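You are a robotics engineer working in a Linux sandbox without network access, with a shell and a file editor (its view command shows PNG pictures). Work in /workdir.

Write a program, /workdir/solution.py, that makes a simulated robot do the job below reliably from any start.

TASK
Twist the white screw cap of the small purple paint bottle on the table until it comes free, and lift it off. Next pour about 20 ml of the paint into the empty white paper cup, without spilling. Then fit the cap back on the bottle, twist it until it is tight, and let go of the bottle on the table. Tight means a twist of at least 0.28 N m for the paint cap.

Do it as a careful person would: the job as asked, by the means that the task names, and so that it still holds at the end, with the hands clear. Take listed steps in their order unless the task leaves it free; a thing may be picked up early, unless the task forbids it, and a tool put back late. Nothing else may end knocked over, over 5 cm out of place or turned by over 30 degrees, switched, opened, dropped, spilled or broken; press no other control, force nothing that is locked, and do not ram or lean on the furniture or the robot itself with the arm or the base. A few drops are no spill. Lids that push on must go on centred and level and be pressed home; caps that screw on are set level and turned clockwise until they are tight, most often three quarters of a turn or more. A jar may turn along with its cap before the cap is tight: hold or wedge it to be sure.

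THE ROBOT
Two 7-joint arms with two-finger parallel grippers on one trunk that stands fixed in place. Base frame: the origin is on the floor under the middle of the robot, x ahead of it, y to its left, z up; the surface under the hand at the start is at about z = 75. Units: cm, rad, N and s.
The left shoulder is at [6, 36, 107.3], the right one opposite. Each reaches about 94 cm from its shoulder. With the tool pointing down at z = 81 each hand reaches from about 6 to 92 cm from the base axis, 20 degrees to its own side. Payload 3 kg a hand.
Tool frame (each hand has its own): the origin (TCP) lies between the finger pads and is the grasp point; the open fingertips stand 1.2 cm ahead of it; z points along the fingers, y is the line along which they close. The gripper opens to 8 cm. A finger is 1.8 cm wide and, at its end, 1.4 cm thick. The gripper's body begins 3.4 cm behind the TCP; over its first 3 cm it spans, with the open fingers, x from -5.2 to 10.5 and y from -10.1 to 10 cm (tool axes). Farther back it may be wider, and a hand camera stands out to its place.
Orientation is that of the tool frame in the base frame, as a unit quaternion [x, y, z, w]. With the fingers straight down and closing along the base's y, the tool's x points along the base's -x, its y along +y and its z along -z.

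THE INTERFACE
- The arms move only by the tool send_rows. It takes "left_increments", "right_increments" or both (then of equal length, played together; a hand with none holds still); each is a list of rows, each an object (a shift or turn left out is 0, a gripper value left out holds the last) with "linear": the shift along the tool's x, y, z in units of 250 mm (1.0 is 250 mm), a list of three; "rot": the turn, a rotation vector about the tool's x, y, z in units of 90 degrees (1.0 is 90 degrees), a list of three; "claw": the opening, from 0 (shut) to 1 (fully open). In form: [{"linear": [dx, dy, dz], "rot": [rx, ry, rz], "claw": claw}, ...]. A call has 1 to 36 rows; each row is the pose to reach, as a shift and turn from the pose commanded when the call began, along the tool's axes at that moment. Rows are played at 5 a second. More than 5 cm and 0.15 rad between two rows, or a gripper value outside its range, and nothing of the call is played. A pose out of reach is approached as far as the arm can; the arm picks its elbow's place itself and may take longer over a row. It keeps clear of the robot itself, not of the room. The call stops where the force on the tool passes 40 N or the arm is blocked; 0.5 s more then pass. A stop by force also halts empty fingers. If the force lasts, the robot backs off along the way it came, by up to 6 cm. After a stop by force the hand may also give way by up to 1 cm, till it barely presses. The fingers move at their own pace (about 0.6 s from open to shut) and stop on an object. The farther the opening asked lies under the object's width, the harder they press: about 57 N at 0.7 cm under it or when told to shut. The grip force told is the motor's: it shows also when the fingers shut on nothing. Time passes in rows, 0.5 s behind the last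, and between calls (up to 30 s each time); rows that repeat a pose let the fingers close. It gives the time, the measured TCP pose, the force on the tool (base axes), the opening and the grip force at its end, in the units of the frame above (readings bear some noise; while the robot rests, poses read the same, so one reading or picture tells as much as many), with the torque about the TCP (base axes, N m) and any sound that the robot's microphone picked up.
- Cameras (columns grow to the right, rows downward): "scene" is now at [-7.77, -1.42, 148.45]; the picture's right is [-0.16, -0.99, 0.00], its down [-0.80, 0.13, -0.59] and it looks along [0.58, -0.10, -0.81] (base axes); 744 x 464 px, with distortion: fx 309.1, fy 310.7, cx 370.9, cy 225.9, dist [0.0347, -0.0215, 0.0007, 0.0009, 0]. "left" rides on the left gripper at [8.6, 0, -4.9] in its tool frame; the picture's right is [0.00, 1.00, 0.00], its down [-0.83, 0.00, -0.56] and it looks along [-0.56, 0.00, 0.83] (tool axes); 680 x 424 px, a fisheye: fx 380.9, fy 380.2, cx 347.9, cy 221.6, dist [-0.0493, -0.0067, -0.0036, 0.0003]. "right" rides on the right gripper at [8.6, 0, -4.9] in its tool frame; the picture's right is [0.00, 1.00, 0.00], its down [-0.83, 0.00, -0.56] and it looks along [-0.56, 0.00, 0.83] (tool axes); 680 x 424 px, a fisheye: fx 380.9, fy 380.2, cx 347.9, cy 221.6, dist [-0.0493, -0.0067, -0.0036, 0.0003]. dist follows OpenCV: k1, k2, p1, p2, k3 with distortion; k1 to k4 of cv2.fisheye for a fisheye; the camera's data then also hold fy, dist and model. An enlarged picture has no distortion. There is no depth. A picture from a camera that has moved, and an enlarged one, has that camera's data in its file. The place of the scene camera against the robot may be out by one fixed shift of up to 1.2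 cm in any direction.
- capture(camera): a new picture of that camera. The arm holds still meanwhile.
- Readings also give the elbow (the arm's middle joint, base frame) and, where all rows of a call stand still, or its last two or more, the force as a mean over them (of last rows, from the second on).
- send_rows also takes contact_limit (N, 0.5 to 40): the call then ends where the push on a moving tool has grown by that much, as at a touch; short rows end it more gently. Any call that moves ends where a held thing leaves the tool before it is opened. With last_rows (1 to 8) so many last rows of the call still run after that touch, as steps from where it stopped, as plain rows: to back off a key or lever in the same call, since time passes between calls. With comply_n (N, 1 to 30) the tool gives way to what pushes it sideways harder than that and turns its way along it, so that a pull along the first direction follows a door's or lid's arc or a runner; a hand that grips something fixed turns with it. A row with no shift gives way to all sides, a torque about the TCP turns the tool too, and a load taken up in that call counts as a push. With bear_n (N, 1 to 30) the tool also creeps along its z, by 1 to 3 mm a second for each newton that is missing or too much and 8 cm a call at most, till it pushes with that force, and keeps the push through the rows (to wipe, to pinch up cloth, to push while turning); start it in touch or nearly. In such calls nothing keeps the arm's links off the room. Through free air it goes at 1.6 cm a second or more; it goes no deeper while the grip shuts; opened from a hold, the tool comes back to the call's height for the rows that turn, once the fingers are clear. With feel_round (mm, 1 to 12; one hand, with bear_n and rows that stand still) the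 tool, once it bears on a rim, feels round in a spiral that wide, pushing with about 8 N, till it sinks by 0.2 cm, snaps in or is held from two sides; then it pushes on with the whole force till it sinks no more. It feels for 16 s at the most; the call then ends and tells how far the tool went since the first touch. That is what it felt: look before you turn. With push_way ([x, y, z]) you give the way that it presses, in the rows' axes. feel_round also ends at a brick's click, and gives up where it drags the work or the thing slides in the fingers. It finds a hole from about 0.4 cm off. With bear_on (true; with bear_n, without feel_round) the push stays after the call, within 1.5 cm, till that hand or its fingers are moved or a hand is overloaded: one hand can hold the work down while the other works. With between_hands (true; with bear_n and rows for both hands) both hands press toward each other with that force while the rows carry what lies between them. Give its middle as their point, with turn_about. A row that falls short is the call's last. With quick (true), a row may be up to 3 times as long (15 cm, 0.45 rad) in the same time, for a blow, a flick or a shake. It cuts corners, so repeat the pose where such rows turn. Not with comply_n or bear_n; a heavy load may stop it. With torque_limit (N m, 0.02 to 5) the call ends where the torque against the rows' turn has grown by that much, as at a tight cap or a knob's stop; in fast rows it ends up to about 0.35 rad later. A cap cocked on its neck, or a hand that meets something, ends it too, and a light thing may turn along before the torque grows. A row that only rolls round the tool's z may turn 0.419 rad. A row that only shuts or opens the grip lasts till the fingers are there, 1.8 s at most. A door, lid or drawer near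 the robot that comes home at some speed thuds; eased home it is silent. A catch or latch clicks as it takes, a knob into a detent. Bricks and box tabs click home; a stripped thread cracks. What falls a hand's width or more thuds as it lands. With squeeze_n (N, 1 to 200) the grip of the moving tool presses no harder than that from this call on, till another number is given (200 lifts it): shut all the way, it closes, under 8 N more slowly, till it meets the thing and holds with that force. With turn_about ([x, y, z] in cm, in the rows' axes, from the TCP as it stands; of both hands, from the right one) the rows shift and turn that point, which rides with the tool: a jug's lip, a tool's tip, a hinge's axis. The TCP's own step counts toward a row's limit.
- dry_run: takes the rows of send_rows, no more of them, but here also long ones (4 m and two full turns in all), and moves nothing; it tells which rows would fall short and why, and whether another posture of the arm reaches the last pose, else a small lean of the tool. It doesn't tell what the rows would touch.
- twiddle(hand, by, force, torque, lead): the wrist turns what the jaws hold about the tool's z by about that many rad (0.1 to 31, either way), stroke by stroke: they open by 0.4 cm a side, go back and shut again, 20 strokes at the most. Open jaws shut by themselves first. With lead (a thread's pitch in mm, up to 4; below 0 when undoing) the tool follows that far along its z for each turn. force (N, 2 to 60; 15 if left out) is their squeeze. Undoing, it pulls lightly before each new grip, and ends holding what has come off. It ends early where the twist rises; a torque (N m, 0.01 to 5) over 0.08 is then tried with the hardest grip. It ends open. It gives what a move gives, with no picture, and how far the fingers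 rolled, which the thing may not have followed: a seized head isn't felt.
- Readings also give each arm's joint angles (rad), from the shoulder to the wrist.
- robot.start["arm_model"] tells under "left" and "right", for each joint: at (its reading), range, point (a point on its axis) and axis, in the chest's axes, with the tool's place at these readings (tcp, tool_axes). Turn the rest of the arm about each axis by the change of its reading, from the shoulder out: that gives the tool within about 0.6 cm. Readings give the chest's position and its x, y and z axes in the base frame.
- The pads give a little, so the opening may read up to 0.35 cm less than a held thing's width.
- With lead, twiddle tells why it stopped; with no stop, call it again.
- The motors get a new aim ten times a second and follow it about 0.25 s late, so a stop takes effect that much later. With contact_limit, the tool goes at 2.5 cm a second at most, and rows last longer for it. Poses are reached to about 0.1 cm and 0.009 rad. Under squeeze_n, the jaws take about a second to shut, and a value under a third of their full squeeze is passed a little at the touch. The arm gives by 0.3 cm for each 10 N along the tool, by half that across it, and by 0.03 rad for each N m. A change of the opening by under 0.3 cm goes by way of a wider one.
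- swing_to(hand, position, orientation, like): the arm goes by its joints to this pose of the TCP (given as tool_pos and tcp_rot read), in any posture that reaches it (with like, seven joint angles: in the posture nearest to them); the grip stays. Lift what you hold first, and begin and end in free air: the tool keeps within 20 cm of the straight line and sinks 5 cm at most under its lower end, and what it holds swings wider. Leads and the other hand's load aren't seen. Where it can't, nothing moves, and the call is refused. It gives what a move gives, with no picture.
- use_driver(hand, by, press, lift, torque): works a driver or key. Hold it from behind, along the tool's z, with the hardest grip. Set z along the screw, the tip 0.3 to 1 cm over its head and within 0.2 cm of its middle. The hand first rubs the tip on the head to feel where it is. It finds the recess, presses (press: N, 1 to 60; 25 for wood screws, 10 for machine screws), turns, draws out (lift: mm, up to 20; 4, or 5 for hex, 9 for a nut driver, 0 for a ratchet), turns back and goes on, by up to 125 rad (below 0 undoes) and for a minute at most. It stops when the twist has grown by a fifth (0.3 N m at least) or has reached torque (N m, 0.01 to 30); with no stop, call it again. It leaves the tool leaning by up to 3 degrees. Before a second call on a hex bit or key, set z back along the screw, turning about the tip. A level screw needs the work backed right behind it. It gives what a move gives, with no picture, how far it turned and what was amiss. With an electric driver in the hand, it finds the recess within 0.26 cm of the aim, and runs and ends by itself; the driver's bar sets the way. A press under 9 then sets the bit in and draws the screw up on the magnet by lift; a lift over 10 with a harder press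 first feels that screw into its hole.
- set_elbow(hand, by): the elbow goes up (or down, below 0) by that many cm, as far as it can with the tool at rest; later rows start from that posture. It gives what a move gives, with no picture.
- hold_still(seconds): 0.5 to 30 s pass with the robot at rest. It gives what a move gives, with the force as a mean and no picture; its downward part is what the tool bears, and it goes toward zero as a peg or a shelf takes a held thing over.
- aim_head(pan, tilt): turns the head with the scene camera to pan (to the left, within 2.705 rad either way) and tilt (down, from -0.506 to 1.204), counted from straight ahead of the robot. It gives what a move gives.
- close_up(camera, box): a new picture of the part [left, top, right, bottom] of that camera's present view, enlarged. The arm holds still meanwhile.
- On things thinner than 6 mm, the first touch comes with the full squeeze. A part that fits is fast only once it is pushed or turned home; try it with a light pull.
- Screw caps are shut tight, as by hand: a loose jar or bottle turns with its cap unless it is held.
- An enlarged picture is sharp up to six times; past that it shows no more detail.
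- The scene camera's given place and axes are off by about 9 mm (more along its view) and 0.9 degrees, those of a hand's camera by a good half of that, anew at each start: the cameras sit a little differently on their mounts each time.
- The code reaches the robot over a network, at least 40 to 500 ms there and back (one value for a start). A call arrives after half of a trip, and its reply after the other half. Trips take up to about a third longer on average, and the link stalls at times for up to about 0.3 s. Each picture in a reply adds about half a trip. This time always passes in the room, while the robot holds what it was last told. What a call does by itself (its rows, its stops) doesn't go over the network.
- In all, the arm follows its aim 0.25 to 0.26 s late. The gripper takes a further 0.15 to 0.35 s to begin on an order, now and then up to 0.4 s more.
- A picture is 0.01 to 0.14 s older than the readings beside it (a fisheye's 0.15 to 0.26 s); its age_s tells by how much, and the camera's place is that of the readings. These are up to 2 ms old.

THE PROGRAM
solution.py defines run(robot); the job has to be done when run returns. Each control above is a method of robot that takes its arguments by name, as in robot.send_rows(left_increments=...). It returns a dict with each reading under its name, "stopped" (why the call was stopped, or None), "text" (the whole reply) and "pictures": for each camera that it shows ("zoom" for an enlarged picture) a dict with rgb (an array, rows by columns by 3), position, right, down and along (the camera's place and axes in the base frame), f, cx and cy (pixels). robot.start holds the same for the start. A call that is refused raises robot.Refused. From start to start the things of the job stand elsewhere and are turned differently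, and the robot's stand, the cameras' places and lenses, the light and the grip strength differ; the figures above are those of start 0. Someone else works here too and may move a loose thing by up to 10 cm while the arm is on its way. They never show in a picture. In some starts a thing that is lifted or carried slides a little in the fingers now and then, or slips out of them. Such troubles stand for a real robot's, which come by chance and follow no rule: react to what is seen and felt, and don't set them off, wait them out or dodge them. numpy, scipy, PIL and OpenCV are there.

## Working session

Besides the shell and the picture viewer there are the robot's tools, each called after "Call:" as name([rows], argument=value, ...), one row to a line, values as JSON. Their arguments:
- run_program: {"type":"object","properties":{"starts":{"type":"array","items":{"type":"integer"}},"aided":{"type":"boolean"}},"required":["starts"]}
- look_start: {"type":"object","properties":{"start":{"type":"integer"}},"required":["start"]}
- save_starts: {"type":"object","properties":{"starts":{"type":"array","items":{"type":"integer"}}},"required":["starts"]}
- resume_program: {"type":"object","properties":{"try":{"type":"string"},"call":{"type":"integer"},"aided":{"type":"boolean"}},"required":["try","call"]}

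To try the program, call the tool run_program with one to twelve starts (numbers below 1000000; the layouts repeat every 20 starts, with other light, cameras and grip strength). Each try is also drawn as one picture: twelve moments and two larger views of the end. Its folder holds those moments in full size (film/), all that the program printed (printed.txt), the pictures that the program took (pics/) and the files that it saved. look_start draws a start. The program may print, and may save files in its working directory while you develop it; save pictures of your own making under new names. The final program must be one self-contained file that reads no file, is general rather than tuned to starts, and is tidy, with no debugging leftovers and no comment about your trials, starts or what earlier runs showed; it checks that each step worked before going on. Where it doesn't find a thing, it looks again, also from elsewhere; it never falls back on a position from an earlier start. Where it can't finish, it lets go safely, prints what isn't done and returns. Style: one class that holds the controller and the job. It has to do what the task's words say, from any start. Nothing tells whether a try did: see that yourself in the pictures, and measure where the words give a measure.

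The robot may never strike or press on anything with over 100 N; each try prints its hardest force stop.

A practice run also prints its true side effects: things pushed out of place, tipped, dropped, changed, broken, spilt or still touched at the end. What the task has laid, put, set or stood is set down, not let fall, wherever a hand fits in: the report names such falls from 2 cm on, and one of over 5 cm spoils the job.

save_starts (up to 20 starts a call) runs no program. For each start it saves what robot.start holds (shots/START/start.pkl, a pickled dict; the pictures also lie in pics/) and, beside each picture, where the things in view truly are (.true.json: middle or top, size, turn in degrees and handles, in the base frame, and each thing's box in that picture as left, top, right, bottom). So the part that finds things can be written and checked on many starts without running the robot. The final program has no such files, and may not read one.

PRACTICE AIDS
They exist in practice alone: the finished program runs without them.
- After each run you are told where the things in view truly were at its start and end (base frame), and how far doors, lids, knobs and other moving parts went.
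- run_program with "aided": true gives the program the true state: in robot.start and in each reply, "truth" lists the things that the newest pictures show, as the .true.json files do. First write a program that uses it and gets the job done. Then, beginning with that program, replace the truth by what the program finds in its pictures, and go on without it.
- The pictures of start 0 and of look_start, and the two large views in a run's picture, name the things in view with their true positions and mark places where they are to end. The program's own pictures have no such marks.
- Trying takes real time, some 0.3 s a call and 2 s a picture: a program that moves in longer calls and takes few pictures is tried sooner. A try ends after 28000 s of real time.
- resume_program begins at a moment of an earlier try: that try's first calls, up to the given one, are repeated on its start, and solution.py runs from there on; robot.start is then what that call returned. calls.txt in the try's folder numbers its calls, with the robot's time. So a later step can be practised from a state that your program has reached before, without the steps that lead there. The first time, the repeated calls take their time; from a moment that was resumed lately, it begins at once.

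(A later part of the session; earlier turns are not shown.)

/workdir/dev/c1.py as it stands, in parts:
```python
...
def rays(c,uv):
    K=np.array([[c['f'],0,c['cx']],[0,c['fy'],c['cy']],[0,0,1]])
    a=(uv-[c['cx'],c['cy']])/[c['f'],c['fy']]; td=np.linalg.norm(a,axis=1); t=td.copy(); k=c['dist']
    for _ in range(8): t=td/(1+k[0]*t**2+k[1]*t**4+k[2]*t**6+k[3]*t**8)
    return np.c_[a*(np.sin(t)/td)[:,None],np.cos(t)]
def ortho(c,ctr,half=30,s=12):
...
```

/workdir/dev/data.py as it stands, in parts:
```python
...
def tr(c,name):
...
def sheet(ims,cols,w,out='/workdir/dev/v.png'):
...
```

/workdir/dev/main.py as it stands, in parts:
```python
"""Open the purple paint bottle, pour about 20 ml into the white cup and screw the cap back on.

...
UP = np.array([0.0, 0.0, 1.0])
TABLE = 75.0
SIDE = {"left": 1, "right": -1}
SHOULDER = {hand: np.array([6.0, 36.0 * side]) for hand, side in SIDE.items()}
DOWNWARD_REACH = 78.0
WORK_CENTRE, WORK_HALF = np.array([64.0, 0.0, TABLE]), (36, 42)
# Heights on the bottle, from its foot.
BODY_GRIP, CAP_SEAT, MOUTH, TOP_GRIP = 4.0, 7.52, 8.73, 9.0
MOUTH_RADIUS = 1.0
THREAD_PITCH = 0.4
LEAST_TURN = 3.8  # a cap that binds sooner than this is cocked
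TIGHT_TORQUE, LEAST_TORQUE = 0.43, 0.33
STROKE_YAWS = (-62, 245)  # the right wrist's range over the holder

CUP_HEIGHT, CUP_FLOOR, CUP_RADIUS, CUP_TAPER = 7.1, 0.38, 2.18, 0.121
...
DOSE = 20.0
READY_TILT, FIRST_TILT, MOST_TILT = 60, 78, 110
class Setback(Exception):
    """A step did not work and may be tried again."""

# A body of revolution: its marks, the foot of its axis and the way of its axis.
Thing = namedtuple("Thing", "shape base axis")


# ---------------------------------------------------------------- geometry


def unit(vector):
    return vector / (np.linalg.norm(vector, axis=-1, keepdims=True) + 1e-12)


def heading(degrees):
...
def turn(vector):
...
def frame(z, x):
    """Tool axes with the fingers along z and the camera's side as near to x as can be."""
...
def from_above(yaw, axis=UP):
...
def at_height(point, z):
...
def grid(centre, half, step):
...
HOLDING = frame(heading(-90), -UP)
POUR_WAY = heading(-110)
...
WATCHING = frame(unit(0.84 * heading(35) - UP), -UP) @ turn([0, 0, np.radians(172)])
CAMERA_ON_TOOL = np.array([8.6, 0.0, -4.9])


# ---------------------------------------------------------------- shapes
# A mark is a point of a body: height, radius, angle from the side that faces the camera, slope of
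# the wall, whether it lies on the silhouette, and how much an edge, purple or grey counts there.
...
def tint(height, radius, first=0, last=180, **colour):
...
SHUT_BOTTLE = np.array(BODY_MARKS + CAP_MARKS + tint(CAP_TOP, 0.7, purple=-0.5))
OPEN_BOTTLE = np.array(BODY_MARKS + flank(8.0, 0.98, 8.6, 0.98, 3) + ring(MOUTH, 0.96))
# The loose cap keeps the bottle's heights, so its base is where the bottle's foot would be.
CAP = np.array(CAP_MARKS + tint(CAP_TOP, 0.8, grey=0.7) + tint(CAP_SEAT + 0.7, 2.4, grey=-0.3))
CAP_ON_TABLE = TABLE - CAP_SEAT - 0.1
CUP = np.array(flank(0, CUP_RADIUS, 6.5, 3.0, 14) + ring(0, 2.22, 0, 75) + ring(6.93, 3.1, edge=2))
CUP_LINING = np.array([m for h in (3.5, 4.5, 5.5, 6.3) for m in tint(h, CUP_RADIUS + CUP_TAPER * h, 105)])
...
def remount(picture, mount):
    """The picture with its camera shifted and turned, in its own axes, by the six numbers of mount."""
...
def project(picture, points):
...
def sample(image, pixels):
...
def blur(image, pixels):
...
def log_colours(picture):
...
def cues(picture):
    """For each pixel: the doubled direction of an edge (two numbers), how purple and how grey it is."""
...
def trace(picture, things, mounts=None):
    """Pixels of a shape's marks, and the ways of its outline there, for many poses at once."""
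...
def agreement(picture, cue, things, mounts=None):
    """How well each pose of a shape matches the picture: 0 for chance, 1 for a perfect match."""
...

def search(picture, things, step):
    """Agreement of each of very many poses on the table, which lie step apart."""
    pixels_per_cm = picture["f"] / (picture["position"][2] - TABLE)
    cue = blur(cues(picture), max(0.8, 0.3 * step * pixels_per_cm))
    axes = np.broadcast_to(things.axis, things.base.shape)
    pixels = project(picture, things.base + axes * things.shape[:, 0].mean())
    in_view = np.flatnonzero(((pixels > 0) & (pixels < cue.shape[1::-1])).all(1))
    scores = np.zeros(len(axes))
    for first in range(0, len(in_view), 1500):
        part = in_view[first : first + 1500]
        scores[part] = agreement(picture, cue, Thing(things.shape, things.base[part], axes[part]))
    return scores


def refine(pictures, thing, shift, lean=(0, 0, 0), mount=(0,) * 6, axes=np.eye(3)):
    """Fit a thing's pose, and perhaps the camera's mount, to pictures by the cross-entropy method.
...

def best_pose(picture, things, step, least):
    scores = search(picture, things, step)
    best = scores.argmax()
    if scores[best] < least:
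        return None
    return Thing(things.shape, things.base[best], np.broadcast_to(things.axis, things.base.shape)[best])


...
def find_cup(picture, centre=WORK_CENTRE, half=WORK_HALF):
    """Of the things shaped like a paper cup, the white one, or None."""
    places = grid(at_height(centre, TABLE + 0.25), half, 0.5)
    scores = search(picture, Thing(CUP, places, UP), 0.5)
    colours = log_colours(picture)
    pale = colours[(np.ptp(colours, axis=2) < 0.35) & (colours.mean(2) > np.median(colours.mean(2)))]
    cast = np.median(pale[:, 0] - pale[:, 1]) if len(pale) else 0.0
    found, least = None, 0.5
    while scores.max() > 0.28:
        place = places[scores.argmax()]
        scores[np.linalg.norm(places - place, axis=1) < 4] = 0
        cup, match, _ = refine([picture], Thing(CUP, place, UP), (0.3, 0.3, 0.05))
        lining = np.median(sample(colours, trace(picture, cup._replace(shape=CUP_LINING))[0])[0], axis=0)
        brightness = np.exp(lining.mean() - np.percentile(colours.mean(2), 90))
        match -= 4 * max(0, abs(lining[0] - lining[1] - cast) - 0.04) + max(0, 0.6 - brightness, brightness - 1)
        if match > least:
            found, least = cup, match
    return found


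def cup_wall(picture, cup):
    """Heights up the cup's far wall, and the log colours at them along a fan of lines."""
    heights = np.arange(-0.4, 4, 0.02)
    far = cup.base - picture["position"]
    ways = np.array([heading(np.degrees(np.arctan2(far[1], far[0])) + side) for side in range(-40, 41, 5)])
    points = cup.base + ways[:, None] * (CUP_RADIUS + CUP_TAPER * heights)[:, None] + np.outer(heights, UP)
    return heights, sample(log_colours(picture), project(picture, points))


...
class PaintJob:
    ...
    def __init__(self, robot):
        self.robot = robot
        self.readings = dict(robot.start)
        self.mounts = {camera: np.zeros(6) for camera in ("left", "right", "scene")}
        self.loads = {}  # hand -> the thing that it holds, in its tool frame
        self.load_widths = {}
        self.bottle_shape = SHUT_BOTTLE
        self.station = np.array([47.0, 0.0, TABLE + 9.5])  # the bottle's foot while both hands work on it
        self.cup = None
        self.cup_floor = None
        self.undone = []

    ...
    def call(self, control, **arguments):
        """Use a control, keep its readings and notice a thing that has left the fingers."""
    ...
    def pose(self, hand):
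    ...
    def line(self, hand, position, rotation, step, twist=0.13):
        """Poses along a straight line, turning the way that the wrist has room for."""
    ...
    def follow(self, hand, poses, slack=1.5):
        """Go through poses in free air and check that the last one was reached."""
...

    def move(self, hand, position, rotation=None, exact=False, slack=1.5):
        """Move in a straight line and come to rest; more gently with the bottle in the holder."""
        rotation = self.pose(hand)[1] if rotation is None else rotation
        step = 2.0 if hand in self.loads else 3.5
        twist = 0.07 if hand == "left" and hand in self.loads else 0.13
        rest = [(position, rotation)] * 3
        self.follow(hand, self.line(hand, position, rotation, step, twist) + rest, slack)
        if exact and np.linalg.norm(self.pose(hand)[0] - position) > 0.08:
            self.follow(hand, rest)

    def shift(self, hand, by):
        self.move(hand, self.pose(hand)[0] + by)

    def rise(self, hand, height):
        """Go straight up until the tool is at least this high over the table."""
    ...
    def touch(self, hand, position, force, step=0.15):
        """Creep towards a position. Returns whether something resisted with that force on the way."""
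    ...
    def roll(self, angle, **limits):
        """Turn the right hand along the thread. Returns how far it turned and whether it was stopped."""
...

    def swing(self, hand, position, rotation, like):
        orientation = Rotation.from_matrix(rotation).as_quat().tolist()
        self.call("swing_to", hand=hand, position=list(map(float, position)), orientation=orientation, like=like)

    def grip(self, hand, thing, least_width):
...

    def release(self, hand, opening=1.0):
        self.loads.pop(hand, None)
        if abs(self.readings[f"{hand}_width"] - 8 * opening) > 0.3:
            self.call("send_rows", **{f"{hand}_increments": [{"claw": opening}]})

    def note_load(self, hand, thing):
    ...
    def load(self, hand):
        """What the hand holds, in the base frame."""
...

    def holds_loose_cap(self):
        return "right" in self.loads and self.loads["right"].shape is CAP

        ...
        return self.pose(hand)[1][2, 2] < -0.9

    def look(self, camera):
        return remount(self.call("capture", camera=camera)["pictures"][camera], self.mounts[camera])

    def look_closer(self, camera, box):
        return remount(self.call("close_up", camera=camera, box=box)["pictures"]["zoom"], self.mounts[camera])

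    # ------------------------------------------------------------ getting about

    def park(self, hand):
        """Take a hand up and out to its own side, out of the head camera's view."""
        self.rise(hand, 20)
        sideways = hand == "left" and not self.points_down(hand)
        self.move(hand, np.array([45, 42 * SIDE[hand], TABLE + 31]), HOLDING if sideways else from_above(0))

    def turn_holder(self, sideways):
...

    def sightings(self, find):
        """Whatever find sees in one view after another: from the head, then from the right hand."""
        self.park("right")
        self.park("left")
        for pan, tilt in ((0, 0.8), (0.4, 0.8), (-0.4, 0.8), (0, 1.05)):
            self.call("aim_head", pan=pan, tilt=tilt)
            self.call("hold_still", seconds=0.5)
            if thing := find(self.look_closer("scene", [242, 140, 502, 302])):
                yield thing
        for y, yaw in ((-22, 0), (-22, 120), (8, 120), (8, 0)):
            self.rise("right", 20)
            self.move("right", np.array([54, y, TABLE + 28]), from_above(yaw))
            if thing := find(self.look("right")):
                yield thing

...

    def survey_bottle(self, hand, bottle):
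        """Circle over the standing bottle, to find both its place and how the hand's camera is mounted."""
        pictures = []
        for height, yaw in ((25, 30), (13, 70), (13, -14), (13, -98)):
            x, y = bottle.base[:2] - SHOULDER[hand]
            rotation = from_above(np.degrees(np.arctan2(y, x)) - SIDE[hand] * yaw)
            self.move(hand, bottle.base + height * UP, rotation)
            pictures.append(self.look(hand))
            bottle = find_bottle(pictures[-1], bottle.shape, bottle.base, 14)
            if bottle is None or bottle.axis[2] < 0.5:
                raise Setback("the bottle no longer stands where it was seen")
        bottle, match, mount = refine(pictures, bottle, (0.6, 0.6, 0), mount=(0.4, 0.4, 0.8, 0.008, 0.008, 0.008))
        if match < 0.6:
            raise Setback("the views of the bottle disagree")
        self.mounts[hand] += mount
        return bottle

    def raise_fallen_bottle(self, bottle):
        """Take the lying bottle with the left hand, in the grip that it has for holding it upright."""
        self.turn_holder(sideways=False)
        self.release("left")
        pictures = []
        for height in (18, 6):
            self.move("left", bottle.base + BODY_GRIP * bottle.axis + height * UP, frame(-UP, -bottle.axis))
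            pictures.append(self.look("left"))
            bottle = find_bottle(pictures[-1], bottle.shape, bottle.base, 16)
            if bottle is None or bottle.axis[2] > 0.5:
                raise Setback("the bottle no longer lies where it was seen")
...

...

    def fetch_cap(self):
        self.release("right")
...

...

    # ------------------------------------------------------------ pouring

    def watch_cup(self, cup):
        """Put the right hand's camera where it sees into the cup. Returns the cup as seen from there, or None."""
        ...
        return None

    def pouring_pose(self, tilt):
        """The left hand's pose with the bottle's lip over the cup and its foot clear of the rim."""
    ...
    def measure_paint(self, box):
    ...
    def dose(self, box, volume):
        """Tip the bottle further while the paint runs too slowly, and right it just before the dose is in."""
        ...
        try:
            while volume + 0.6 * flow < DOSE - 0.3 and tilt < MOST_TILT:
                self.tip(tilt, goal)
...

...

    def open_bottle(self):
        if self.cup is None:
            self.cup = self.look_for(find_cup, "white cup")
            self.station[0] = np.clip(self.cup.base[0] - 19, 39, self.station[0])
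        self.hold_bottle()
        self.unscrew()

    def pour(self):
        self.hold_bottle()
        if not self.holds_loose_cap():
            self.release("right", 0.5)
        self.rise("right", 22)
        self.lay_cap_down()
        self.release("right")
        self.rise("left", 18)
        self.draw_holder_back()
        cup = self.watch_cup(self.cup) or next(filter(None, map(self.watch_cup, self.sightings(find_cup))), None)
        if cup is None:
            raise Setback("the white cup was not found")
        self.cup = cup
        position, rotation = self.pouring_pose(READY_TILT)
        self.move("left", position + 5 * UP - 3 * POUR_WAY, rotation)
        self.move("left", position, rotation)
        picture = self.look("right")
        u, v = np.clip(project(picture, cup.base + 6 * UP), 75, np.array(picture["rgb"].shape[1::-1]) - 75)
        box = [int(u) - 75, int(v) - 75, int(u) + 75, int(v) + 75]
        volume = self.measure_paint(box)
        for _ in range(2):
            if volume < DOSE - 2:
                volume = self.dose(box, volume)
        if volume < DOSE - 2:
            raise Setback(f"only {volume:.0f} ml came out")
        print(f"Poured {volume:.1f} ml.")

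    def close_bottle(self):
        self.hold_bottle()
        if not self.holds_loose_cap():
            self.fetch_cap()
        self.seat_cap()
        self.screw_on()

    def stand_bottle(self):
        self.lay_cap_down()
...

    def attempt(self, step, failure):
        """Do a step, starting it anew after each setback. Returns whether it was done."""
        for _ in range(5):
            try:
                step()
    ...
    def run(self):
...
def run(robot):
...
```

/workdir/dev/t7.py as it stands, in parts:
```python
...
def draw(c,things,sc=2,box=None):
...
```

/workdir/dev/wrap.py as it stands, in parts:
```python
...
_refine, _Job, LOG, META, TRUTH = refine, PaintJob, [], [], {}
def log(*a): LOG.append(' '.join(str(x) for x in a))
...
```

```bash
cd /workdir; cp dev/main.py dev/main_v1.py; python - <<'E'
s=open('dev/main.py').read()
def rep(a,b):
    global s
    assert s.count(a)==1,a
    s=s.replace(a,b)
def between(a,b,new):
    global s
    i=s.index(a); j=s.index(b,i); s=s[:i]+new+s[j:]

rep('''BODY_GRIP, CAP_SEAT, MOUTH, TOP_GRIP = 4.0, 7.52, 8.73, 9.0
MOUTH_RADIUS = 1.0
''','''BODY_GRIP, CAP_SEAT, MOUTH, TOP_GRIP = 3.5, 7.52, 8.73, 9.0
BODY_RADIUS, MOUTH_RADIUS = 1.7, 1.0
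''')
rep('''STROKE_YAWS = (-62, 245)  # the right wrist's range over the holder
''','''STROKE_YAWS = (-66, 240)  # the right wrist's range over the holder
STATION_HEIGHT = 10.0
CAP_PLACE, CAP_YAW = np.array([0.0, -18.0, 0.0]), 180  # where the cap is laid, from the station
''')
rep('''CAMERA_ON_TOOL = np.array([8.6, 0.0, -4.9])
''','''CAMERA_ON_TOOL = np.array([8.6, 0.0, -4.9])
# Joint angles of a parked arm.
DOWNWARD_POSTURE = [0.0, -0.45, -0.1, 2.5, 0.0, 1.1, -0.15]
HOLDING_POSTURE = [-0.2, 0.2, -0.45, 2.3, 1.05, 2.0, -2.65]
''')
rep('''# A body of revolution: its marks, the foot of its axis and the way of its axis.
Thing = namedtuple("Thing", "shape base axis")
''','''# A body of revolution: its marks, the foot of its axis and the way of its axis.
Thing = namedtuple("Thing", "shape base axis")


def lies(thing):
    return abs(thing.axis[2]) < 0.5


def grip_point(thing):
    return thing.base + (BODY_GRIP if lies(thing) else TOP_GRIP) * thing.axis
''')
between('def best_pose(','def cup_wall(','''def matches(picture, things, step, count):
    """The best few of very many poses on the table, each fitted closely and with its agreement."""
    scores = search(picture, things, step)
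    axes = np.broadcast_to(things.axis, things.base.shape)
    for _ in range(count):
        best = scores.argmax()
        if scores[best] < 0.25:
            return
        rough = Thing(things.shape, things.base[best], axes[best])
        scores[(np.linalg.norm(things.base - rough.base, axis=1) < 3) & (axes @ rough.axis > 0.8)] = 0
        thing, match, _ = refine([picture], rough, (0.3, 0.3, 0.05), (0, 0, 0.08 * lies(rough)))
        yield thing._replace(base=at_height(thing.base, rough.base[2])), match


def best_of(candidates, least):
    thing, match = max(candidates, key=lambda candidate: candidate[1], default=(None, 0))
    return thing if match > least else None


def find_bottle(picture, shape, centre=WORK_CENTRE, half=WORK_HALF):
    """The bottle, standing or lying on the table, or None."""
    feet = grid(at_height(centre, TABLE), half, 0.5)
    middles = feet + BODY_RADIUS * UP
    purple = blur(cues(picture)[..., 2], 0.8 * pixels_per_cm(picture))
    middles = middles[sample(purple, project(picture, middles)[None])[0] > 0.2]
    ways = np.array([heading(degrees) for degrees in range(0, 360, 8)])
    lying = (middles[:, None] - BODY_GRIP * ways).reshape(-1, 3)
    axes = np.vstack([np.tile(UP, (len(feet), 1)), np.tile(ways, (len(middles), 1))])
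    return best_of(matches(picture, Thing(shape, np.vstack([feet, lying]), axes), 0.5, 4), 0.5)


def find_cap(picture, centre=WORK_CENTRE, half=WORK_HALF):
    return best_of(matches(picture, Thing(CAP, grid(at_height(centre, CAP_ON_TABLE), half, 0.3), UP), 0.3, 4), 0.6)


def find_cup(picture, centre=WORK_CENTRE, half=WORK_HALF):
    """Of the things shaped like a paper cup, the white one, or None."""
    colours = log_colours(picture)
    light = colours.mean(2)
    pale = colours[(np.ptp(colours, axis=2) < 0.35) & (light > np.median(light))]
    cast = np.median(pale[:, 0] - pale[:, 1]) if len(pale) else 0.0

    def off_white(cup):
        lining = np.median(sample(colours, trace(picture, cup._replace(shape=CUP_LINING))[0])[0], axis=0)
        brightness = np.exp(lining.mean() - np.percentile(light, 90))
        return 4 * max(0, abs(lining[0] - lining[1] - cast) - 0.04) + max(0, 0.6 - brightness, brightness - 1)

    cups = matches(picture, Thing(CUP, grid(at_height(centre, TABLE + 0.25), half, 0.5), UP), 0.5, 8)
    return best_of(((cup, match - off_white(cup)) for cup, match in cups), 0.5)


''')
rep('''def search(picture, things, step):
    """Agreement of each of very many poses on the table, which lie step apart."""
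    pixels_per_cm = picture["f"] / (picture["position"][2] - TABLE)
    cue = blur(cues(picture), max(0.8, 0.3 * step * pixels_per_cm))
''','''def pixels_per_cm(picture):
    return picture["f"] / (picture["position"][2] - TABLE)


def search(picture, things, step):
    """Agreement of each of very many poses on the table, which lie step apart."""
    cue = blur(cues(picture), max(0.8, 0.3 * step * pixels_per_cm(picture)))
''')
rep('''        self.station = np.array([47.0, 0.0, TABLE + 9.5])  # the bottle's foot while both hands work on it
''','''        self.station = None  # where the bottle's foot is while both hands work on it
''')
between('    def move(self','    def shift(self','''    def move(self, hand, position, rotation=None, exact=False, slack=1.5):
        """Move in a straight line and come to rest; more gently with a load."""
        origin, axes = self.pose(hand)
        rotation = axes if rotation is None else rotation
        step = 2.0 if hand in self.loads else 3.5
        twist = 0.07 if hand == "left" and hand in self.loads else 0.13
        rest = [(position, rotation)] * 3
        if np.linalg.norm(position - origin) > 0.3 or not np.allclose(rotation, axes, atol=0.02):
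            self.follow(hand, self.line(hand, position, rotation, step, twist) + rest, slack)
        if exact and np.linalg.norm(self.pose(hand)[0] - position) > 0.08:
            self.follow(hand, rest)

''')
between('    def swing(self','    def release(self','''    def grip(self, hand, thing):
        """Shut the fingers on a thing, which centres it between them."""
        self.call("send_rows", **{f"{hand}_increments": [{"claw": 0}]}, squeeze_n=200)
        self.load_widths[hand] = self.readings[f"{hand}_width"]
        if not 1.7 < self.load_widths[hand] < 3.9:
            self.release(hand, 0.7)
            raise Setback(f"the {hand} hand missed its grip")
        self.note_load(hand, thing)
        shape, base, axis = self.loads[hand]
        self.loads[hand] = Thing(shape, base * (1, 0, 1), unit(axis * (1, 0, 1)))

''')
between('    def holds_loose_cap','    def look(self','')
between('    # ------------------------------------------------------------ getting about','    # ------------------------------------------------------------ pouring','''    def check_slide(self, hand, picture):
        """See how far the hand's load has slid along its own axis."""
        thing = self.load(hand)
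        axes = frame(thing.axis, self.pose(hand)[1][:, 1])
        seen, match, _ = refine([picture], thing, (0.04, 0.04, 0.5), axes=axes)
        if match > 0.35:
            self.note_load(hand, thing._replace(base=thing.base + (seen.base - thing.base) @ thing.axis * thing.axis))

    # ------------------------------------------------------------ getting about

    def park(self, hand, downward=False):
        """Take a hand up and out to its own side. The left one ends ready to hold, unless told otherwise."""
        position, axes = self.pose(hand)
        sideways = hand == "left" and axes[2, 2] > -0.9
        if sideways and self.station is not None and np.linalg.norm(position - self.station) < 10:
            self.shift(hand, (0, 12, 1.5))
        self.rise(hand, 20)
        place = np.array([45, 42 * SIDE[hand], TABLE + 31])
        self.move(hand, place, HOLDING if sideways else from_above(0))
        holder = hand == "left" and not downward
        rotation, posture = (HOLDING, HOLDING_POSTURE) if holder else (from_above(0), DOWNWARD_POSTURE)
        if not np.allclose(self.readings[f"{hand}_joint angles"], posture, atol=0.4):
            orientation = Rotation.from_matrix(rotation).as_quat().tolist()
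            self.call("swing_to", hand=hand, position=place.tolist(), orientation=orientation, like=posture)

    def sightings(self, find):
        """Whatever find sees in one view after another: from the head, then from the right hand."""
        for pan, tilt in ((0, 0.8), (0, 1.05), (0.4, 0.8), (-0.4, 0.8)):
            self.park("right")
            self.park("left")
            if not np.allclose(self.readings["head pan, tilt"], (pan, tilt), atol=0.05):
                self.call("aim_head", pan=pan, tilt=tilt)
                self.call("hold_still", seconds=0.5)
            if thing := find(self.look_closer("scene", [242, 140, 502, 302])):
                yield thing
        for y, yaw in ((-22, 0), (-22, 120), (8, 120), (8, 0)):
            self.rise("right", 20)
            self.move("right", np.array([54, y, TABLE + 28]), from_above(yaw))
            if thing := find(self.look("right")):
                yield thing

    def look_for(self, name, find, confirm=None):
        """The first sighting that a closer look confirms."""
        for sighting in self.sightings(find):
            if thing := confirm(sighting) if confirm else sighting:
                return thing
        raise Setback(f"the {name} was not found")

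    # ------------------------------------------------------------ taking and setting down

    def pick_up(self, hand, thing):
        """Come down over a thing on the table, look once more, grip it and lift it."""
        point = grip_point(thing)
        rotation = frame(-UP, -thing.axis if lies(thing) else self.pose(hand)[1][:, 0])
        self.move(hand, at_height(point, self.pose(hand)[0][2]), rotation)
        self.move(hand, point + 4 * UP, rotation)
        blocked = self.touch(hand, point + 0.3 * UP, 8, step=0.5)
        seen, match, _ = refine([self.look(hand)], thing, (0.2, 0.2, 0))
        if blocked or match < 0.4 or np.linalg.norm(seen.base - thing.base) > 0.4:
            self.shift(hand, 5 * UP)
            raise Setback("the thing to be picked up is no longer between the fingers")
        self.move(hand, point, rotation, exact=True)
        self.grip(hand, thing)
        self.shift(hand, 2 * UP)

    def set_down(self, hand, place, rotation):
        """Put what hangs in the fingers on the table, by touch, and let go of it."""
        thing = self.load(hand)
        level = CAP_ON_TABLE if thing.shape is CAP else TABLE + BODY_RADIUS * lies(thing)
        target = at_height(place, level) - rotation @ self.loads[hand].base
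        self.move(hand, at_height(target, self.pose(hand)[0][2]), rotation)
        self.move(hand, target + 1.6 * UP, rotation)
        if not self.touch(hand, target - 1.0 * UP, 3, step=0.2):
            raise Setback("the table was not felt")
        self.release(hand)
        self.rise(hand, 23)

    def survey_bottle(self, hand, bottle):
        """Circle over the bottle, to find both its place and how the hand's camera is mounted."""
        pictures = []
        for height, yaw in ((25, 30), (13, 70), (13, -14), (13, -98)):
            x, y = grip_point(bottle)[:2] - SHOULDER[hand]
            rotation = from_above(np.degrees(np.arctan2(y, x)) - SIDE[hand] * yaw)
            self.move(hand, at_height(grip_point(bottle), TABLE + height), rotation)
            pictures.append(self.look(hand))
            bottle = find_bottle(pictures[-1], bottle.shape, grip_point(bottle), 14)
            if bottle is None:
                raise Setback("the bottle is no longer where it was seen")
        lean = (0, 0, 0.05 * lies(bottle))
        bottle, match, mount = refine(pictures, bottle, (0.6, 0.6, 0), lean, (0.4, 0.4, 0.8, 0.008, 0.008, 0.008))
        if match < 0.6:
            raise Setback("the views of the bottle disagree")
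        self.mounts[hand] += mount
        return bottle

    def fetch_bottle(self):
        """Get the bottle off the table: standing, with the right hand, or lying, with the left.

        If it is out of that hand's reach, the other hand first brings it nearer.
        """
        while not self.loads:
            bottle = self.look_for("bottle", lambda picture: find_bottle(picture, self.bottle_shape))
            taker, helper = ("left", "right") if lies(bottle) else ("right", "left")
            hand = taker if np.linalg.norm(grip_point(bottle)[:2] - SHOULDER[taker]) < DOWNWARD_REACH else helper
            self.park(hand, downward=True)
            self.release(hand)
            bottle = self.survey_bottle(hand, bottle)
            if lies(bottle) and bottle.shape is OPEN_BOTTLE:
                self.undone.append("the open bottle fell over, so paint may be spilt")
            if self.station is None:
                x = np.clip(min(bottle.base[0] - 7, self.cup.base[0] - 19), 40, 55)
                self.station = np.array([x, 0.0, TABLE + STATION_HEIGHT])
            self.pick_up(hand, bottle)
            if (hand == "left") != lies(bottle):
                self.set_down(hand, self.station, self.pose(hand)[1])
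            elif hand == "left":
                self.park(hand)

    def lay_cap_down(self):
        if "right" in self.loads and self.loads["right"].shape is CAP:
            self.rise("right", STATION_HEIGHT + TOP_GRIP + 2.5)
            self.set_down("right", self.station + CAP_PLACE, from_above(CAP_YAW))

    def approach_cap(self, cap):
        """Come down over where the cap should be. Returns the cap as seen from there, or None."""
        for height in (15, 7):
            if np.linalg.norm((cap.base - self.station - CAP_PLACE)[:2]) > 3:
                self.park("left")
            self.move("right", at_height(cap.base, TABLE + height), from_above(CAP_YAW))
            cap = find_cap(self.look("right"), cap.base, 12)
            if cap is None:
                break
        return cap

    def fetch_cap(self):
        place = self.station + CAP_PLACE
        self.release("right")
        self.move("right", at_height(place, self.pose("right")[0][2]))
        cap = self.approach_cap(Thing(CAP, place, UP)) or self.look_for("cap", find_cap, self.approach_cap)
        self.pick_up("right", cap)

    # ------------------------------------------------------------ work with both hands

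    def hold_bottle(self):
        """See to it that the left hand has the bottle round its middle."""
        self.fetch_bottle()
        if "left" in self.loads:
            return
        self.release("left")
        self.move("right", self.station + TOP_GRIP * UP, from_above(STROKE_YAWS[0]))
        self.move("left", self.station + (0, 9, BODY_GRIP), HOLDING)
        self.check_slide("right", self.look("right"))
        bottle = self.load("right")
        self.move("left", bottle.base + BODY_GRIP * bottle.axis, HOLDING, exact=True)
        self.grip("left", bottle)

    def meet_at_station(self):
        """Bring the held bottle to the station, with the right hand high enough to pass over it."""
        self.rise("right", STATION_HEIGHT + TOP_GRIP + 3.5)
        if np.linalg.norm(self.load("left").base - self.station) > 3:
            self.move("right", at_height(self.station + CAP_PLACE, self.pose("right")[0][2]), from_above(CAP_YAW))
            self.park("left")
            self.move("left", self.station - HOLDING @ self.loads["left"].base, HOLDING)

    def over_bottle(self, height, yaw, exact=False):
        """Put the right hand on the held bottle's axis, this far above its grip on the shut cap."""
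        bottle = self.load("left")
        rotation = from_above(yaw, bottle.axis)
        offset = self.loads["right"].base if "right" in self.loads else (0, 0, TOP_GRIP)
        self.move("right", bottle.base + height * bottle.axis - rotation @ offset, rotation, exact)

    def name_bottle(self, shape):
        self.bottle_shape = shape
        self.loads = {hand: thing._replace(shape=shape) for hand, thing in self.loads.items()}

    def inspect_bottle(self):
        """See from two sides whether the cap is on the held bottle, and how the bottle sits in the hand."""
        if "right" in self.loads:
            self.release("right", 0.7)
        self.meet_at_station()
        pictures = []
        for yaw in (90, 180):
            self.over_bottle(4, yaw)
            pictures.append(self.look("right"))
        neck = self.load("left")._replace(shape=NECK)
        bare = np.mean([agreement(picture, cues(picture), neck) for picture in pictures]) > 0.55
        self.name_bottle(OPEN_BOTTLE if bare else SHUT_BOTTLE)
        axes = self.pose("left")[1]
        bottle, match, _ = refine(pictures, self.load("left"), (0.6, 0.1, 0.4), (0, 0.04 * bare, 0), axes=axes)
        if match > 0.4:
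            self.note_load("left", bottle)
        elif bare:
            raise Setback("the bottle's mouth was not made out")

    def grip_top(self, yaw):
        """Have the right hand hold the top of the held bottle squarely, at this yaw."""
        position, rotation = self.pose("right")
        deep = "right" in self.loads and abs(self.loads["right"].base[2] - TOP_GRIP) < 0.35
        if deep and np.allclose(rotation, from_above(yaw), atol=0.15):
            return
        self.release("right", 0.6)
        if np.linalg.norm(grip_point(self.load("left")) - position) > 2.5:
            self.over_bottle(3, yaw)
        self.over_bottle(0.1, yaw, exact=True)
        self.grip("right", self.load("left"))

    def pull_cap(self):
        """Pull lightly at the bottle's top. Returns whether the cap came off."""
        if self.touch("right", self.pose("right")[0] + 2.4 * self.load("left").axis, 4, step=0.25):
            return False
        self.name_bottle(OPEN_BOTTLE)
        self.loads["right"] = self.loads["right"]._replace(shape=CAP)
        return True

    def unscrew(self):
        for _ in range(3):
            self.grip_top(STROKE_YAWS[0])
            self.roll(-np.radians(np.ptp(STROKE_YAWS)))
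            if self.pull_cap():
                return
        raise Setback("the cap does not come free")

    def uncap(self):
        """See to it that the left hand holds the bottle with its neck bare, and the right hand is free."""
        self.lay_cap_down()
        self.hold_bottle()
        if "right" not in self.loads or self.bottle_shape is OPEN_BOTTLE:
            self.inspect_bottle()
        if self.bottle_shape is SHUT_BOTTLE:
            self.unscrew()
            self.lay_cap_down()
            self.inspect_bottle()
        if self.bottle_shape is SHUT_BOTTLE:
            raise Setback("the cap is still on the bottle")

    def cap_gap(self):
        """How far the held cap is above where it sits when it is shut."""
        bottle = self.load("left")
        return (self.load("right").base - bottle.base) @ bottle.axis

    def seat_cap(self):
        """Set the cap level on the neck; if it lands on the lip, feel for the way down."""
        self.meet_at_station()
        self.over_bottle(3.5, STROKE_YAWS[1])
        self.check_slide("right", self.look("right"))
        self.over_bottle(1.8, STROKE_YAWS[1], exact=True)
        touched = self.touch("right", self.pose("right")[0] - 2.8 * self.load("left").axis, 4, step=0.12)
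        if touched and self.cap_gap() > 0.6:
            self.call("send_rows", right_increments=[{}] * 3, bear_n=5, feel_round=4)
        if not touched or self.cap_gap() > 0.7:
            raise Setback("the cap did not go over the neck")

    def screw_on(self):
        """Turn the seated cap until it binds, then in small steps until the twist shows that it is tight."""
        self.name_bottle(SHUT_BOTTLE)
        turned, binds = 0.0, False
        while not binds and turned < 4 * np.pi:
            self.grip_top(STROKE_YAWS[1])
            angle, binds = self.roll(np.radians(np.ptp(STROKE_YAWS)), torque_limit=0.2)
            turned += angle
        twists = [0.0]
        while binds and turned > LEAST_TURN and max(twists) < TIGHT_TORQUE and len(twists) < 16:
            self.roll(0.04)
            twists.append((self.readings["right_ft_torque"][2] - self.readings["left_ft_torque"][2]) / 2)
        if max(twists) < LEAST_TORQUE:
            self.unscrew()
            raise Setback(f"the cap did not run true on its thread ({np.degrees(turned):.0f} degrees turned)")
        print(f"The cap is tight: {max(twists):.2f} N m after {np.degrees(turned):.0f} degrees.")

''')
rep("while volume + 0.6 * flow < DOSE - 0.3 and","while volume + 0.4 * flow < DOSE - 1 and")
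between('    def open_bottle(self)','    def attempt(self','''    def open_bottle(self):
        if self.cup is None:
            self.cup = self.look_for("white cup", find_cup)
        self.uncap()

    def pour(self):
        if "left" not in self.loads:
            self.uncap()
        self.park("left")
        self.cup = self.watch_cup(self.cup) or self.look_for("white cup", find_cup, self.watch_cup)
        position, rotation = self.pouring_pose(READY_TILT)
        self.move("left", position + 5 * UP - 3 * POUR_WAY, rotation)
        self.move("left", position, rotation)
        picture = self.look("right")
        self.check_slide("left", picture)
        u, v = np.clip(project(picture, self.cup.base + 6 * UP), 75, np.array(picture["rgb"].shape[1::-1]) - 75)
        box = [int(u) - 75, int(v) - 75, int(u) + 75, int(v) + 75]
        volume = self.measure_paint(box)
        for _ in range(2):
            if volume < DOSE - 2:
                volume = self.dose(box, volume)
        if volume < DOSE - 2:
            raise Setback(f"only {volume:.0f} ml came out")
        print(f"Poured {volume:.1f} ml.")

    def close_bottle(self):
        self.uncap()
        self.fetch_cap()
        self.seat_cap()
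        self.screw_on()

    def stand_bottle(self):
        self.lay_cap_down()
        self.fetch_bottle()
        if "right" not in self.loads:
            self.inspect_bottle()
            self.grip_top(90)
            if self.pull_cap():
                raise Setback("the cap is too loose to carry the bottle")
        if "left" in self.loads:
            self.release("left")
            self.shift("left", (0, 14, 1.5))
        self.set_down("right", self.station, frame(-UP, self.pose("right")[1][:, 0]))
        bottle = find_bottle(self.look("right"), self.bottle_shape, self.station, 16)
        if bottle is None or lies(bottle):
            raise Setback("the bottle is not seen standing")

    def withdraw(self):
        for hand in ("right", "left"):
            if hand not in self.loads:
                self.release(hand)
                self.park(hand)

''')
rep("for _ in range(5):\n            try:","for _ in range(8):\n            try:")
open('dev/main.py','w').write(s)
E
cd dev; cat > t8.py <<'E'
from t7 import *
import time,glob
from multiprocessing import Pool
cv2.setNumThreads(1)
ob=M.best_of; last=[]
def bo(c,l):
    c=list(c); last[:]=sorted([round(float(m),2) for t,m in c])[::-1][:2]; return ob(c,l)
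M.best_of=bo
def one(d):
    P=run(d); o=d[-11:]
    def e(t,c,name,h): 
        T=tr(c,name); return 'None' if t is None else '?' if T is None else '%.1f'%np.linalg.norm(t.base+h*t.axis-T)
    t0=time.time()
    o+=' B'
    for c in P['sightings'][1:3]+P['survey_bottle'][:4]+P.get('raise_fallen_bottle',[])[:1]+P.get('stand_bottle',[]):
        t=M.find_bottle(c,M.SHUT_BOTTLE,*(() if c['meta']['label']=='sightings' else (tr(c,'paint bottle')+.17,14))); o+=f" {e(t,c,'paint bottle',4.4)}{last}"
    o+='\n     CAP'
    for c in P.get('fetch_cap',[])[:3]+P['sightings'][:1]+P['survey_bottle'][:1]:
        c=M.remount(c,np.array(c['meta']['mount'])); t=M.find_cap(c); o+=f" {e(t,c,'paint cap',8.4)}{last}"
    o+=' CUP'
    for c in P['sightings'][:1]+P.get('watch_cup',[]):
        c=M.remount(c,np.array(c['meta']['mount'])); t=M.find_cup(c,*(() if c['meta']['label']=='sightings' else (tr(c,'paper cup')+.17,16))); o+=f" {e(t,c,'paper cup',3.55)}{last}"
    return o.replace(', ',',')+' %.0fs'%(time.time()-t0)
for o in Pool(6).map(one,sorted(glob.glob('/workdir/runs/01[01]_start*'))): print(o)
E
nproc; OMP_NUM_THREADS=1 python t8.py
```

```text
2
010_start13 B 3.4[0.79,0.44] 0.9[0.81] 0.8[0.78] 0.7[0.76] 0.7[0.79] 0.8[0.79]
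     CAP 0.1[0.9,0.45] 0.1[0.89,0.4] 0.1[0.81,0.41] ?[0.67,0.55] None[0.52,0.48] CUP 4.6[0.61,0.25] 0.1[0.66,0.15] 0.0[0.69] 33s
/010_start2 B 1.0[0.81,0.29] 0.1[0.79] 0.1[0.67] 0.1[0.67] 0.1[0.64] 0.1[0.75]
     CAP 0.1[0.9,0.45] 0.1[0.88,0.41] 0.1[0.83,0.43] None[0.59,0.58] None[0.49,0.48] CUP 1.0[0.68,0.36] 0.0[0.62,0.15] 0.0[0.64,-0.4] 34s
/010_start7 B 1.3[0.78,0.4] 1.0[0.76] 0.8[0.73] 0.9[0.71] 0.9[0.76] 1.0[0.78]
     CAP 0.2[0.88,0.44] 0.2[0.86,0.4] 0.1[0.82,0.4] None[0.54,0.53] None[0.5,0.46] CUP 1.5[0.71,0.31] 0.1[0.65,0.4] 0.0[0.68,0.37] 34s
011_start20 B 0.4[0.76] 0.3[0.77,0.3] 0.7[0.8] 0.6[0.86] 0.7[0.83] 0.7[0.77] 0.8[0.84]
     CAP 0.1[0.9,0.46] 0.1[0.88,0.44] 0.1[0.84,0.41] None[0.51,0.51] None[0.5,0.49] CUP 0.9[0.71,0.31] 0.2[0.6,0.01] 0.2[0.67,0.07] 37s
011_start21 B 1.6[0.79,0.41] 0.4[0.75] 0.4[0.76] 0.5[0.7] 0.4[0.71] 0.5[0.81]
     CAP 0.1[0.9,0.45] 0.1[0.88,0.43] 0.1[0.86,0.45] ?[0.62,0.54] None[0.53,0.49] CUP 1.8[0.7,0.29] 0.1[0.59,0.16] 0.1[0.68,0.1] 35s
011_start23 B 0.9[0.84,0.84] 0.1[0.8] 0.1[0.86] 0.2[0.86] 0.2[0.86] 0.2[0.85]
     CAP 0.1[0.91,0.44] 0.1[0.9,0.44] 0.1[0.84,0.45] ?[0.69,0.5] None[0.51,0.49] CUP 1.0[0.75,0.24] 0.1[0.69,-0.5] 0.1[0.7,-0.37] 34s
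011_start24 B 0.4[0.79] 0.4[0.82] 0.3[0.85] 0.3[0.8] 0.2[0.76] 0.3[0.81]
     CAP 0.1[0.93,0.4] 0.1[0.91,0.45] 0.2[0.81,0.43] ?[0.6,0.5] None[0.51,0.5] CUP 0.3[0.73,0.32] 0.1[0.6,0.31] 0.1[0.69,-0.09] 34s
011_start25 B 1.4[0.86,0.86] 0.9[0.78] 0.9[0.67] 0.7[0.76] 0.8[0.73] 0.8[0.76]
     CAP 0.1[0.92,0.44] 0.1[0.9,0.37] 0.1[0.78,0.44] 11.7[0.74,0.49] None[0.49,0.47] CUP 1.1[0.71,0.37] 0.2[0.72,-0.6] 0.2[0.74,-0.4] 35s
011_start26 B 2.5[0.79] 2.2[0.84,0.48] 0.4[0.79] 0.4[0.79] 0.3[0.86] 0.2[0.9] 0.9[0.71,0.4]
     CAP 10.7[0.61,0.59] None[0.54,0.49] CUP 2.5[0.74,0.39] 27s
011_start28 B 2.0[0.86] 0.4[0.81] 0.5[0.84] 0.5[0.89] 0.5[0.9] 0.4[0.86]
     CAP 0.2[0.92,0.46] 0.1[0.9,0.43] 0.1[0.86,0.42] 10.6[0.72,0.55] None[0.52,0.51] CUP 3.0[0.76,0.24] 0.1[0.69,0.32] 0.1[0.72,0.07] 34s
011_start29 B 2.1[0.75] 0.5[0.76] 0.4[0.87] 0.4[0.81] 0.4[0.83] 0.5[0.84]
     CAP 0.1[0.91,0.44] 0.1[0.89,0.44] 0.1[0.84,0.38] ?[0.67,0.5] None[0.51,0.5] CUP 2.5[0.72,0.31] 0.1[0.71,-0.47] 0.1[0.75,-0.36] 34s
011_start30 B 1.0[0.8,0.33] 0.6[0.81] 0.6[0.88] 0.5[0.86] 0.4[0.81] 0.4[0.85]
     CAP 0.1[0.93,0.43] 0.2[0.9,0.47] 0.1[0.87,0.43] None[0.53,0.5] None[0.53,0.49] CUP 1.0[0.76,0.31] 0.2[0.62,-0.47] 0.2[0.7,-0.44] 31s
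011_start31 B 1.8[0.82] 0.3[0.84] 0.4[0.83] 0.3[0.75] 0.3[0.79] 0.2[0.85]
     CAP 0.1[0.91,0.42] 0.1[0.89,0.45] 0.1[0.85,0.44] None[0.59,0.53] None[0.54,0.52] CUP 1.9[0.71,0.22] 0.1[0.67,0.06] 0.1[0.67,-0.36] 21s
011_start32 B 2.7[0.79,0.78] 0.6[0.86] 0.5[0.9] 0.6[0.82] 0.5[0.77] 0.6[0.8]
     CAP 0.1[0.91,0.47] 0.1[0.9,0.4] 0.1[0.8,0.41] None[0.56,0.54] None[0.5,0.5] CUP 2.9[0.69,0.35] 0.2[0.66,0.12] 0.1[0.66] 16s
011_start34 B 1.2[0.86,0.4] 0.7[0.82] 0.7[0.88] 0.7[0.87] 0.7[0.88] 0.6[0.83]
     CAP 0.2[0.9,0.44] 0.1[0.9,0.44] 0.1[0.81,0.44] ?[0.79,0.57] None[0.5,0.49] CUP 1.0[0.73,0.47] 0.0[0.66,-0.5] 0.1[0.71,-0.41] 16s
```

```bash
cd /workdir; python - <<'E'
s=open('dev/main.py').read()
def rep(a,b):
    global s
    assert s.count(a)==1,a
    s=s.replace(a,b)
rep('''# The loose cap keeps''','''NECK = np.array(tint(MOUTH - 0.7, 0.4, purple=1))
# The loose cap keeps''')
rep("axes), 0.5, 4), 0.5)","axes), 0.5, 4), 0.53)")
open('dev/main.py','w').write(s)
E
cd dev; cat > t8.py <<'E'
from t7 import *
import glob
ims=[]
for d in sorted(glob.glob('/workdir/runs/01[01]_start*')):
    P=run(d); o=d[-11:]
    for c in P.get('meet_at_station',[]):
        c=M.remount(c,np.array(c['meta']['mount'])); cue=M.cues(c); b=tr(c,'paint bottle')-4.4*M.UP
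        o+=str(M.agreement(c,cue,M.Thing(M.NECK,b+np.outer([-.5,0,.5,1,1.5],M.UP),M.UP)))
        ims.append(draw(c,[M.Thing(M.NECK,b,M.UP)],2,120))
    c=P['survey_bottle'][3]; c=M.remount(c,np.array(P['pick_up'][0]['meta']['mount'])); b=tr(c,'paint bottle')-4.4*M.UP
    print(o,M.agreement(c,M.cues(c),M.Thing(M.NECK,b+np.outer([-1.1,-.5,0,1,1.5],M.UP),M.UP)))
sheet(ims[::2],7,190)
E
python t8.py
```

```text
010_start13[0.71 0.89 0.95 1.   0.4 ][0.89 0.71 0.83 1.   0.57] [0. 0. 0. 0. 0.]
/010_start2[0.56 0.89 0.98 1.   0.4 ][0.74 0.75 0.89 1.   0.5 ] [0. 0. 0. 0. 0.]
/010_start7[0.63 0.94 0.96 1.   0.46][0.6  0.57 0.74 0.99 0.57] [0. 0. 0. 0. 0.]
011_start20[0.68 0.89 0.92 1.   0.7 ][0.71 0.59 0.65 0.84 0.61] [0. 0. 0. 0. 0.]
011_start21[0.82 0.97 0.99 1.   0.53][0.93 0.78 0.93 0.99 0.54] [0. 0. 0. 0. 0.]
011_start23[0.66 0.92 0.97 1.   0.44][0.88 0.8  0.92 0.87 0.33] [0. 0. 0. 0. 0.]
011_start24[0.76 0.98 1.   1.   0.36][0.72 0.84 0.82 0.99 0.36] [0. 0. 0. 0. 0.]
011_start25[0.76 0.92 0.94 1.   0.44][0.79 0.7  0.79 0.99 0.44] [0. 0. 0. 0. 0.]
011_start26 [0. 0. 0. 0. 0.]
011_start28[0.87 0.97 1.   1.   0.5 ][0.99 0.83 0.88 1.   0.51] [0. 0. 0. 0. 0.]
011_start29[0.72 0.89 0.98 1.   0.52][0.86 0.7  0.88 0.99 0.54] [0. 0. 0. 0. 0.]
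011_start30[0.81 0.8  0.91 0.95 0.37][0.92 0.6  0.83 0.96 0.52] [0. 0. 0. 0. 0.]
011_start31[0.8  0.91 1.   1.   0.5 ][0.92 0.63 0.87 1.   0.51] [0. 0. 0. 0. 0.]
011_start32[0.5  0.67 0.8  0.89 0.34][0.74 0.77 0.89 0.98 0.42] [0. 0. 0. 0. 0.]
011_start34[0.62 0.75 0.94 0.99 0.44][0.98 0.91 0.94 1.   0.51] [0. 0. 0. 0. 0.]
```

View /workdir/dev/v.png

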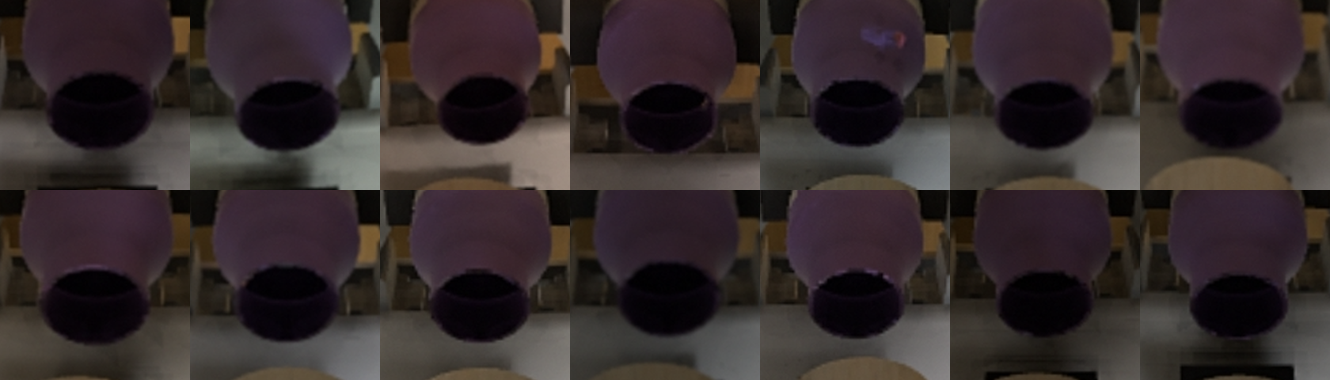

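```bash
cd /workdir; sed -i 's/NECK = np.array(tint(MOUTH - 0.7, 0.4, purple=1))/NECK = np.array(tint(MOUTH - 0.9, 0.4, purple=1))/; s/for picture in pictures\]) > 0.55/for picture in pictures]) > 0.3/' dev/main.py
python - <<'E'
import json,glob,numpy as np
o={}
for s in range(20):
    for f in glob.glob(f'/workdir/shots/{s}/**/*.true.json',recursive=True):
        T=json.load(open(f)); T=T if isinstance(T,list) else T.get('things',T)
        b=[t for t in T if t['name']=='paint bottle']
        if b: o[s]=b[0]['centre'][:2]; break
print(o)
open('/workdir/dev/faults.py','w').write('''
LAYOUTS=%r
DOSE=0.0
_Job2=PaintJob
class PaintJob(_Job2):
    layout=None; used=set()
    def due(s,name):
        if name in FAULTS.get(s.layout,()) and name not in s.used:
            s.used.add(name); log('FAULT',name); print('fault',name); return True
    def drop(s,hand,shut=True):
        s.call('send_rows',**{hand+'_increments':[{'claw':0.7}]})
        if shut: s.call('send_rows',**{hand+'_increments':[{'claw':0}]})
        s.loads.pop(hand,None); raise Setback('dropped')
    def topple(s,way):
        p,R=s.pose('right'); b=s.load('right'); T=turn(np.cross(UP,heading(way))*0.5); foot=at_height(b.base,TABLE+1.5)
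        s.move('right',foot+T@(p-b.base),T@R); s.call('send_rows',right_increments=[{'claw':1}]); s.loads.pop('right'); s.shift('right',6*UP); s.move('right',s.pose('right')[0],R); raise Setback('toppled')
    def survey_bottle(s,hand,b):
        if s.layout is None:
            s.layout=min(LAYOUTS,key=lambda k:np.linalg.norm(TRUTH['paint bottle'][:2]-LAYOUTS[k]))
        if s.due('bottle_moved'): b=b._replace(base=b.base+(-7,7,0))
        return _Job2.survey_bottle(s,hand,b)
    def pick_up(s,hand,t):
        _Job2.pick_up(s,hand,t)
        for w in (0,45,90,135,180,225,270,315):
            if s.due('topple%%d'%%w): s.topple(w)
        if s.due('far_left'): s.set_down('right',np.array([66,20,0]),s.pose('right')[1]); raise Setback('moved')
    def set_down(s,hand,place,R):
        if s.loads[hand].shape is CAP:
            if s.due('neck'): s.drop('right')
            if s.due('cap_moved'): place=place+(6,8,0)
            if s.due('cap_far'): place=place+(-2,-16,0)
            for name,a in (('side',1.5),('over',1.95)):
                if s.due(name):
                    s.move('right',at_height(place,TABLE+22),from_above(90)); s.park('left'); s.move('right',at_height(place+(0,14,0),TABLE+22),from_above(-70))
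                    s.move('right',at_height(place+(0,14,0),TABLE+(13 if a<1.6 else 24)),s.pose('right')[1]@turn([0,a,0]),slack=4)
                    s.call('send_rows',right_increments=[{'claw':1}]); s.loads.pop('right'); s.move('right',at_height(place,TABLE+26),from_above(0)); raise Setback('tumbled')
        elif s.station is not None and 'tight' in s.used and s.due('topple_end'): s.topple(60)
        _Job2.set_down(s,hand,place,R)
    def screw_on(s):
        _Job2.screw_on(s); s.used.add('tight')
    def over_bottle(s,h,yaw,exact=False):
        if h==1.8:
            for name,d in (('off0',0),('off1',0.7),('off2',1.5)):
                if s.due(name): s.shift('right',(d,0,0)); s.drop('right')
        _Job2.over_bottle(s,h,yaw,exact)
    def pour(s):
        if s.due('cup_moved'): s.cup=s.cup._replace(base=s.cup.base+(-7,7,0))
        if s.due('cup_far'): s.cup=s.cup._replace(base=s.cup.base+(-22,-8,0))
        _Job2.pour(s)
'''%o)
E
cat dev/main.py dev/wrap.py dev/faults.py > solution.py; cat >> solution.py <<'E'
FAULTS={1:('neck','off0'),3:('off1','cup_moved'),4:('off2','bottle_moved'),5:('topple315',),7:('topple90','cap_moved'),8:('cap_far','cup_far'),9:('side',),10:('far_left',),12:('over',),13:('topple_end',)}
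E
python -c "import solution"
```

```text
{0: [57.4, 15.2], 1: [62.6, 0.6], 2: [64.9, 4.7], 3: [50.8, -5.0], 4: [56.8, 7.2], 5: [59.1, -18.6], 6: [57.1, -19.5], 7: [57.6, -10.1], 8: [55.5, -14.5], 9: [56.3, -1.3], 10: [56.1, 13.0], 11: [55.7, 0.8], 12: [64.1, 6.1], 13: [61.0, 0.2], 14: [58.8, -4.7], 15: [57.8, -4.9], 16: [64.5, -22.6], 17: [55.1, 19.2], 18: [58.5, 15.2], 19: [53.3, 13.8]}
```

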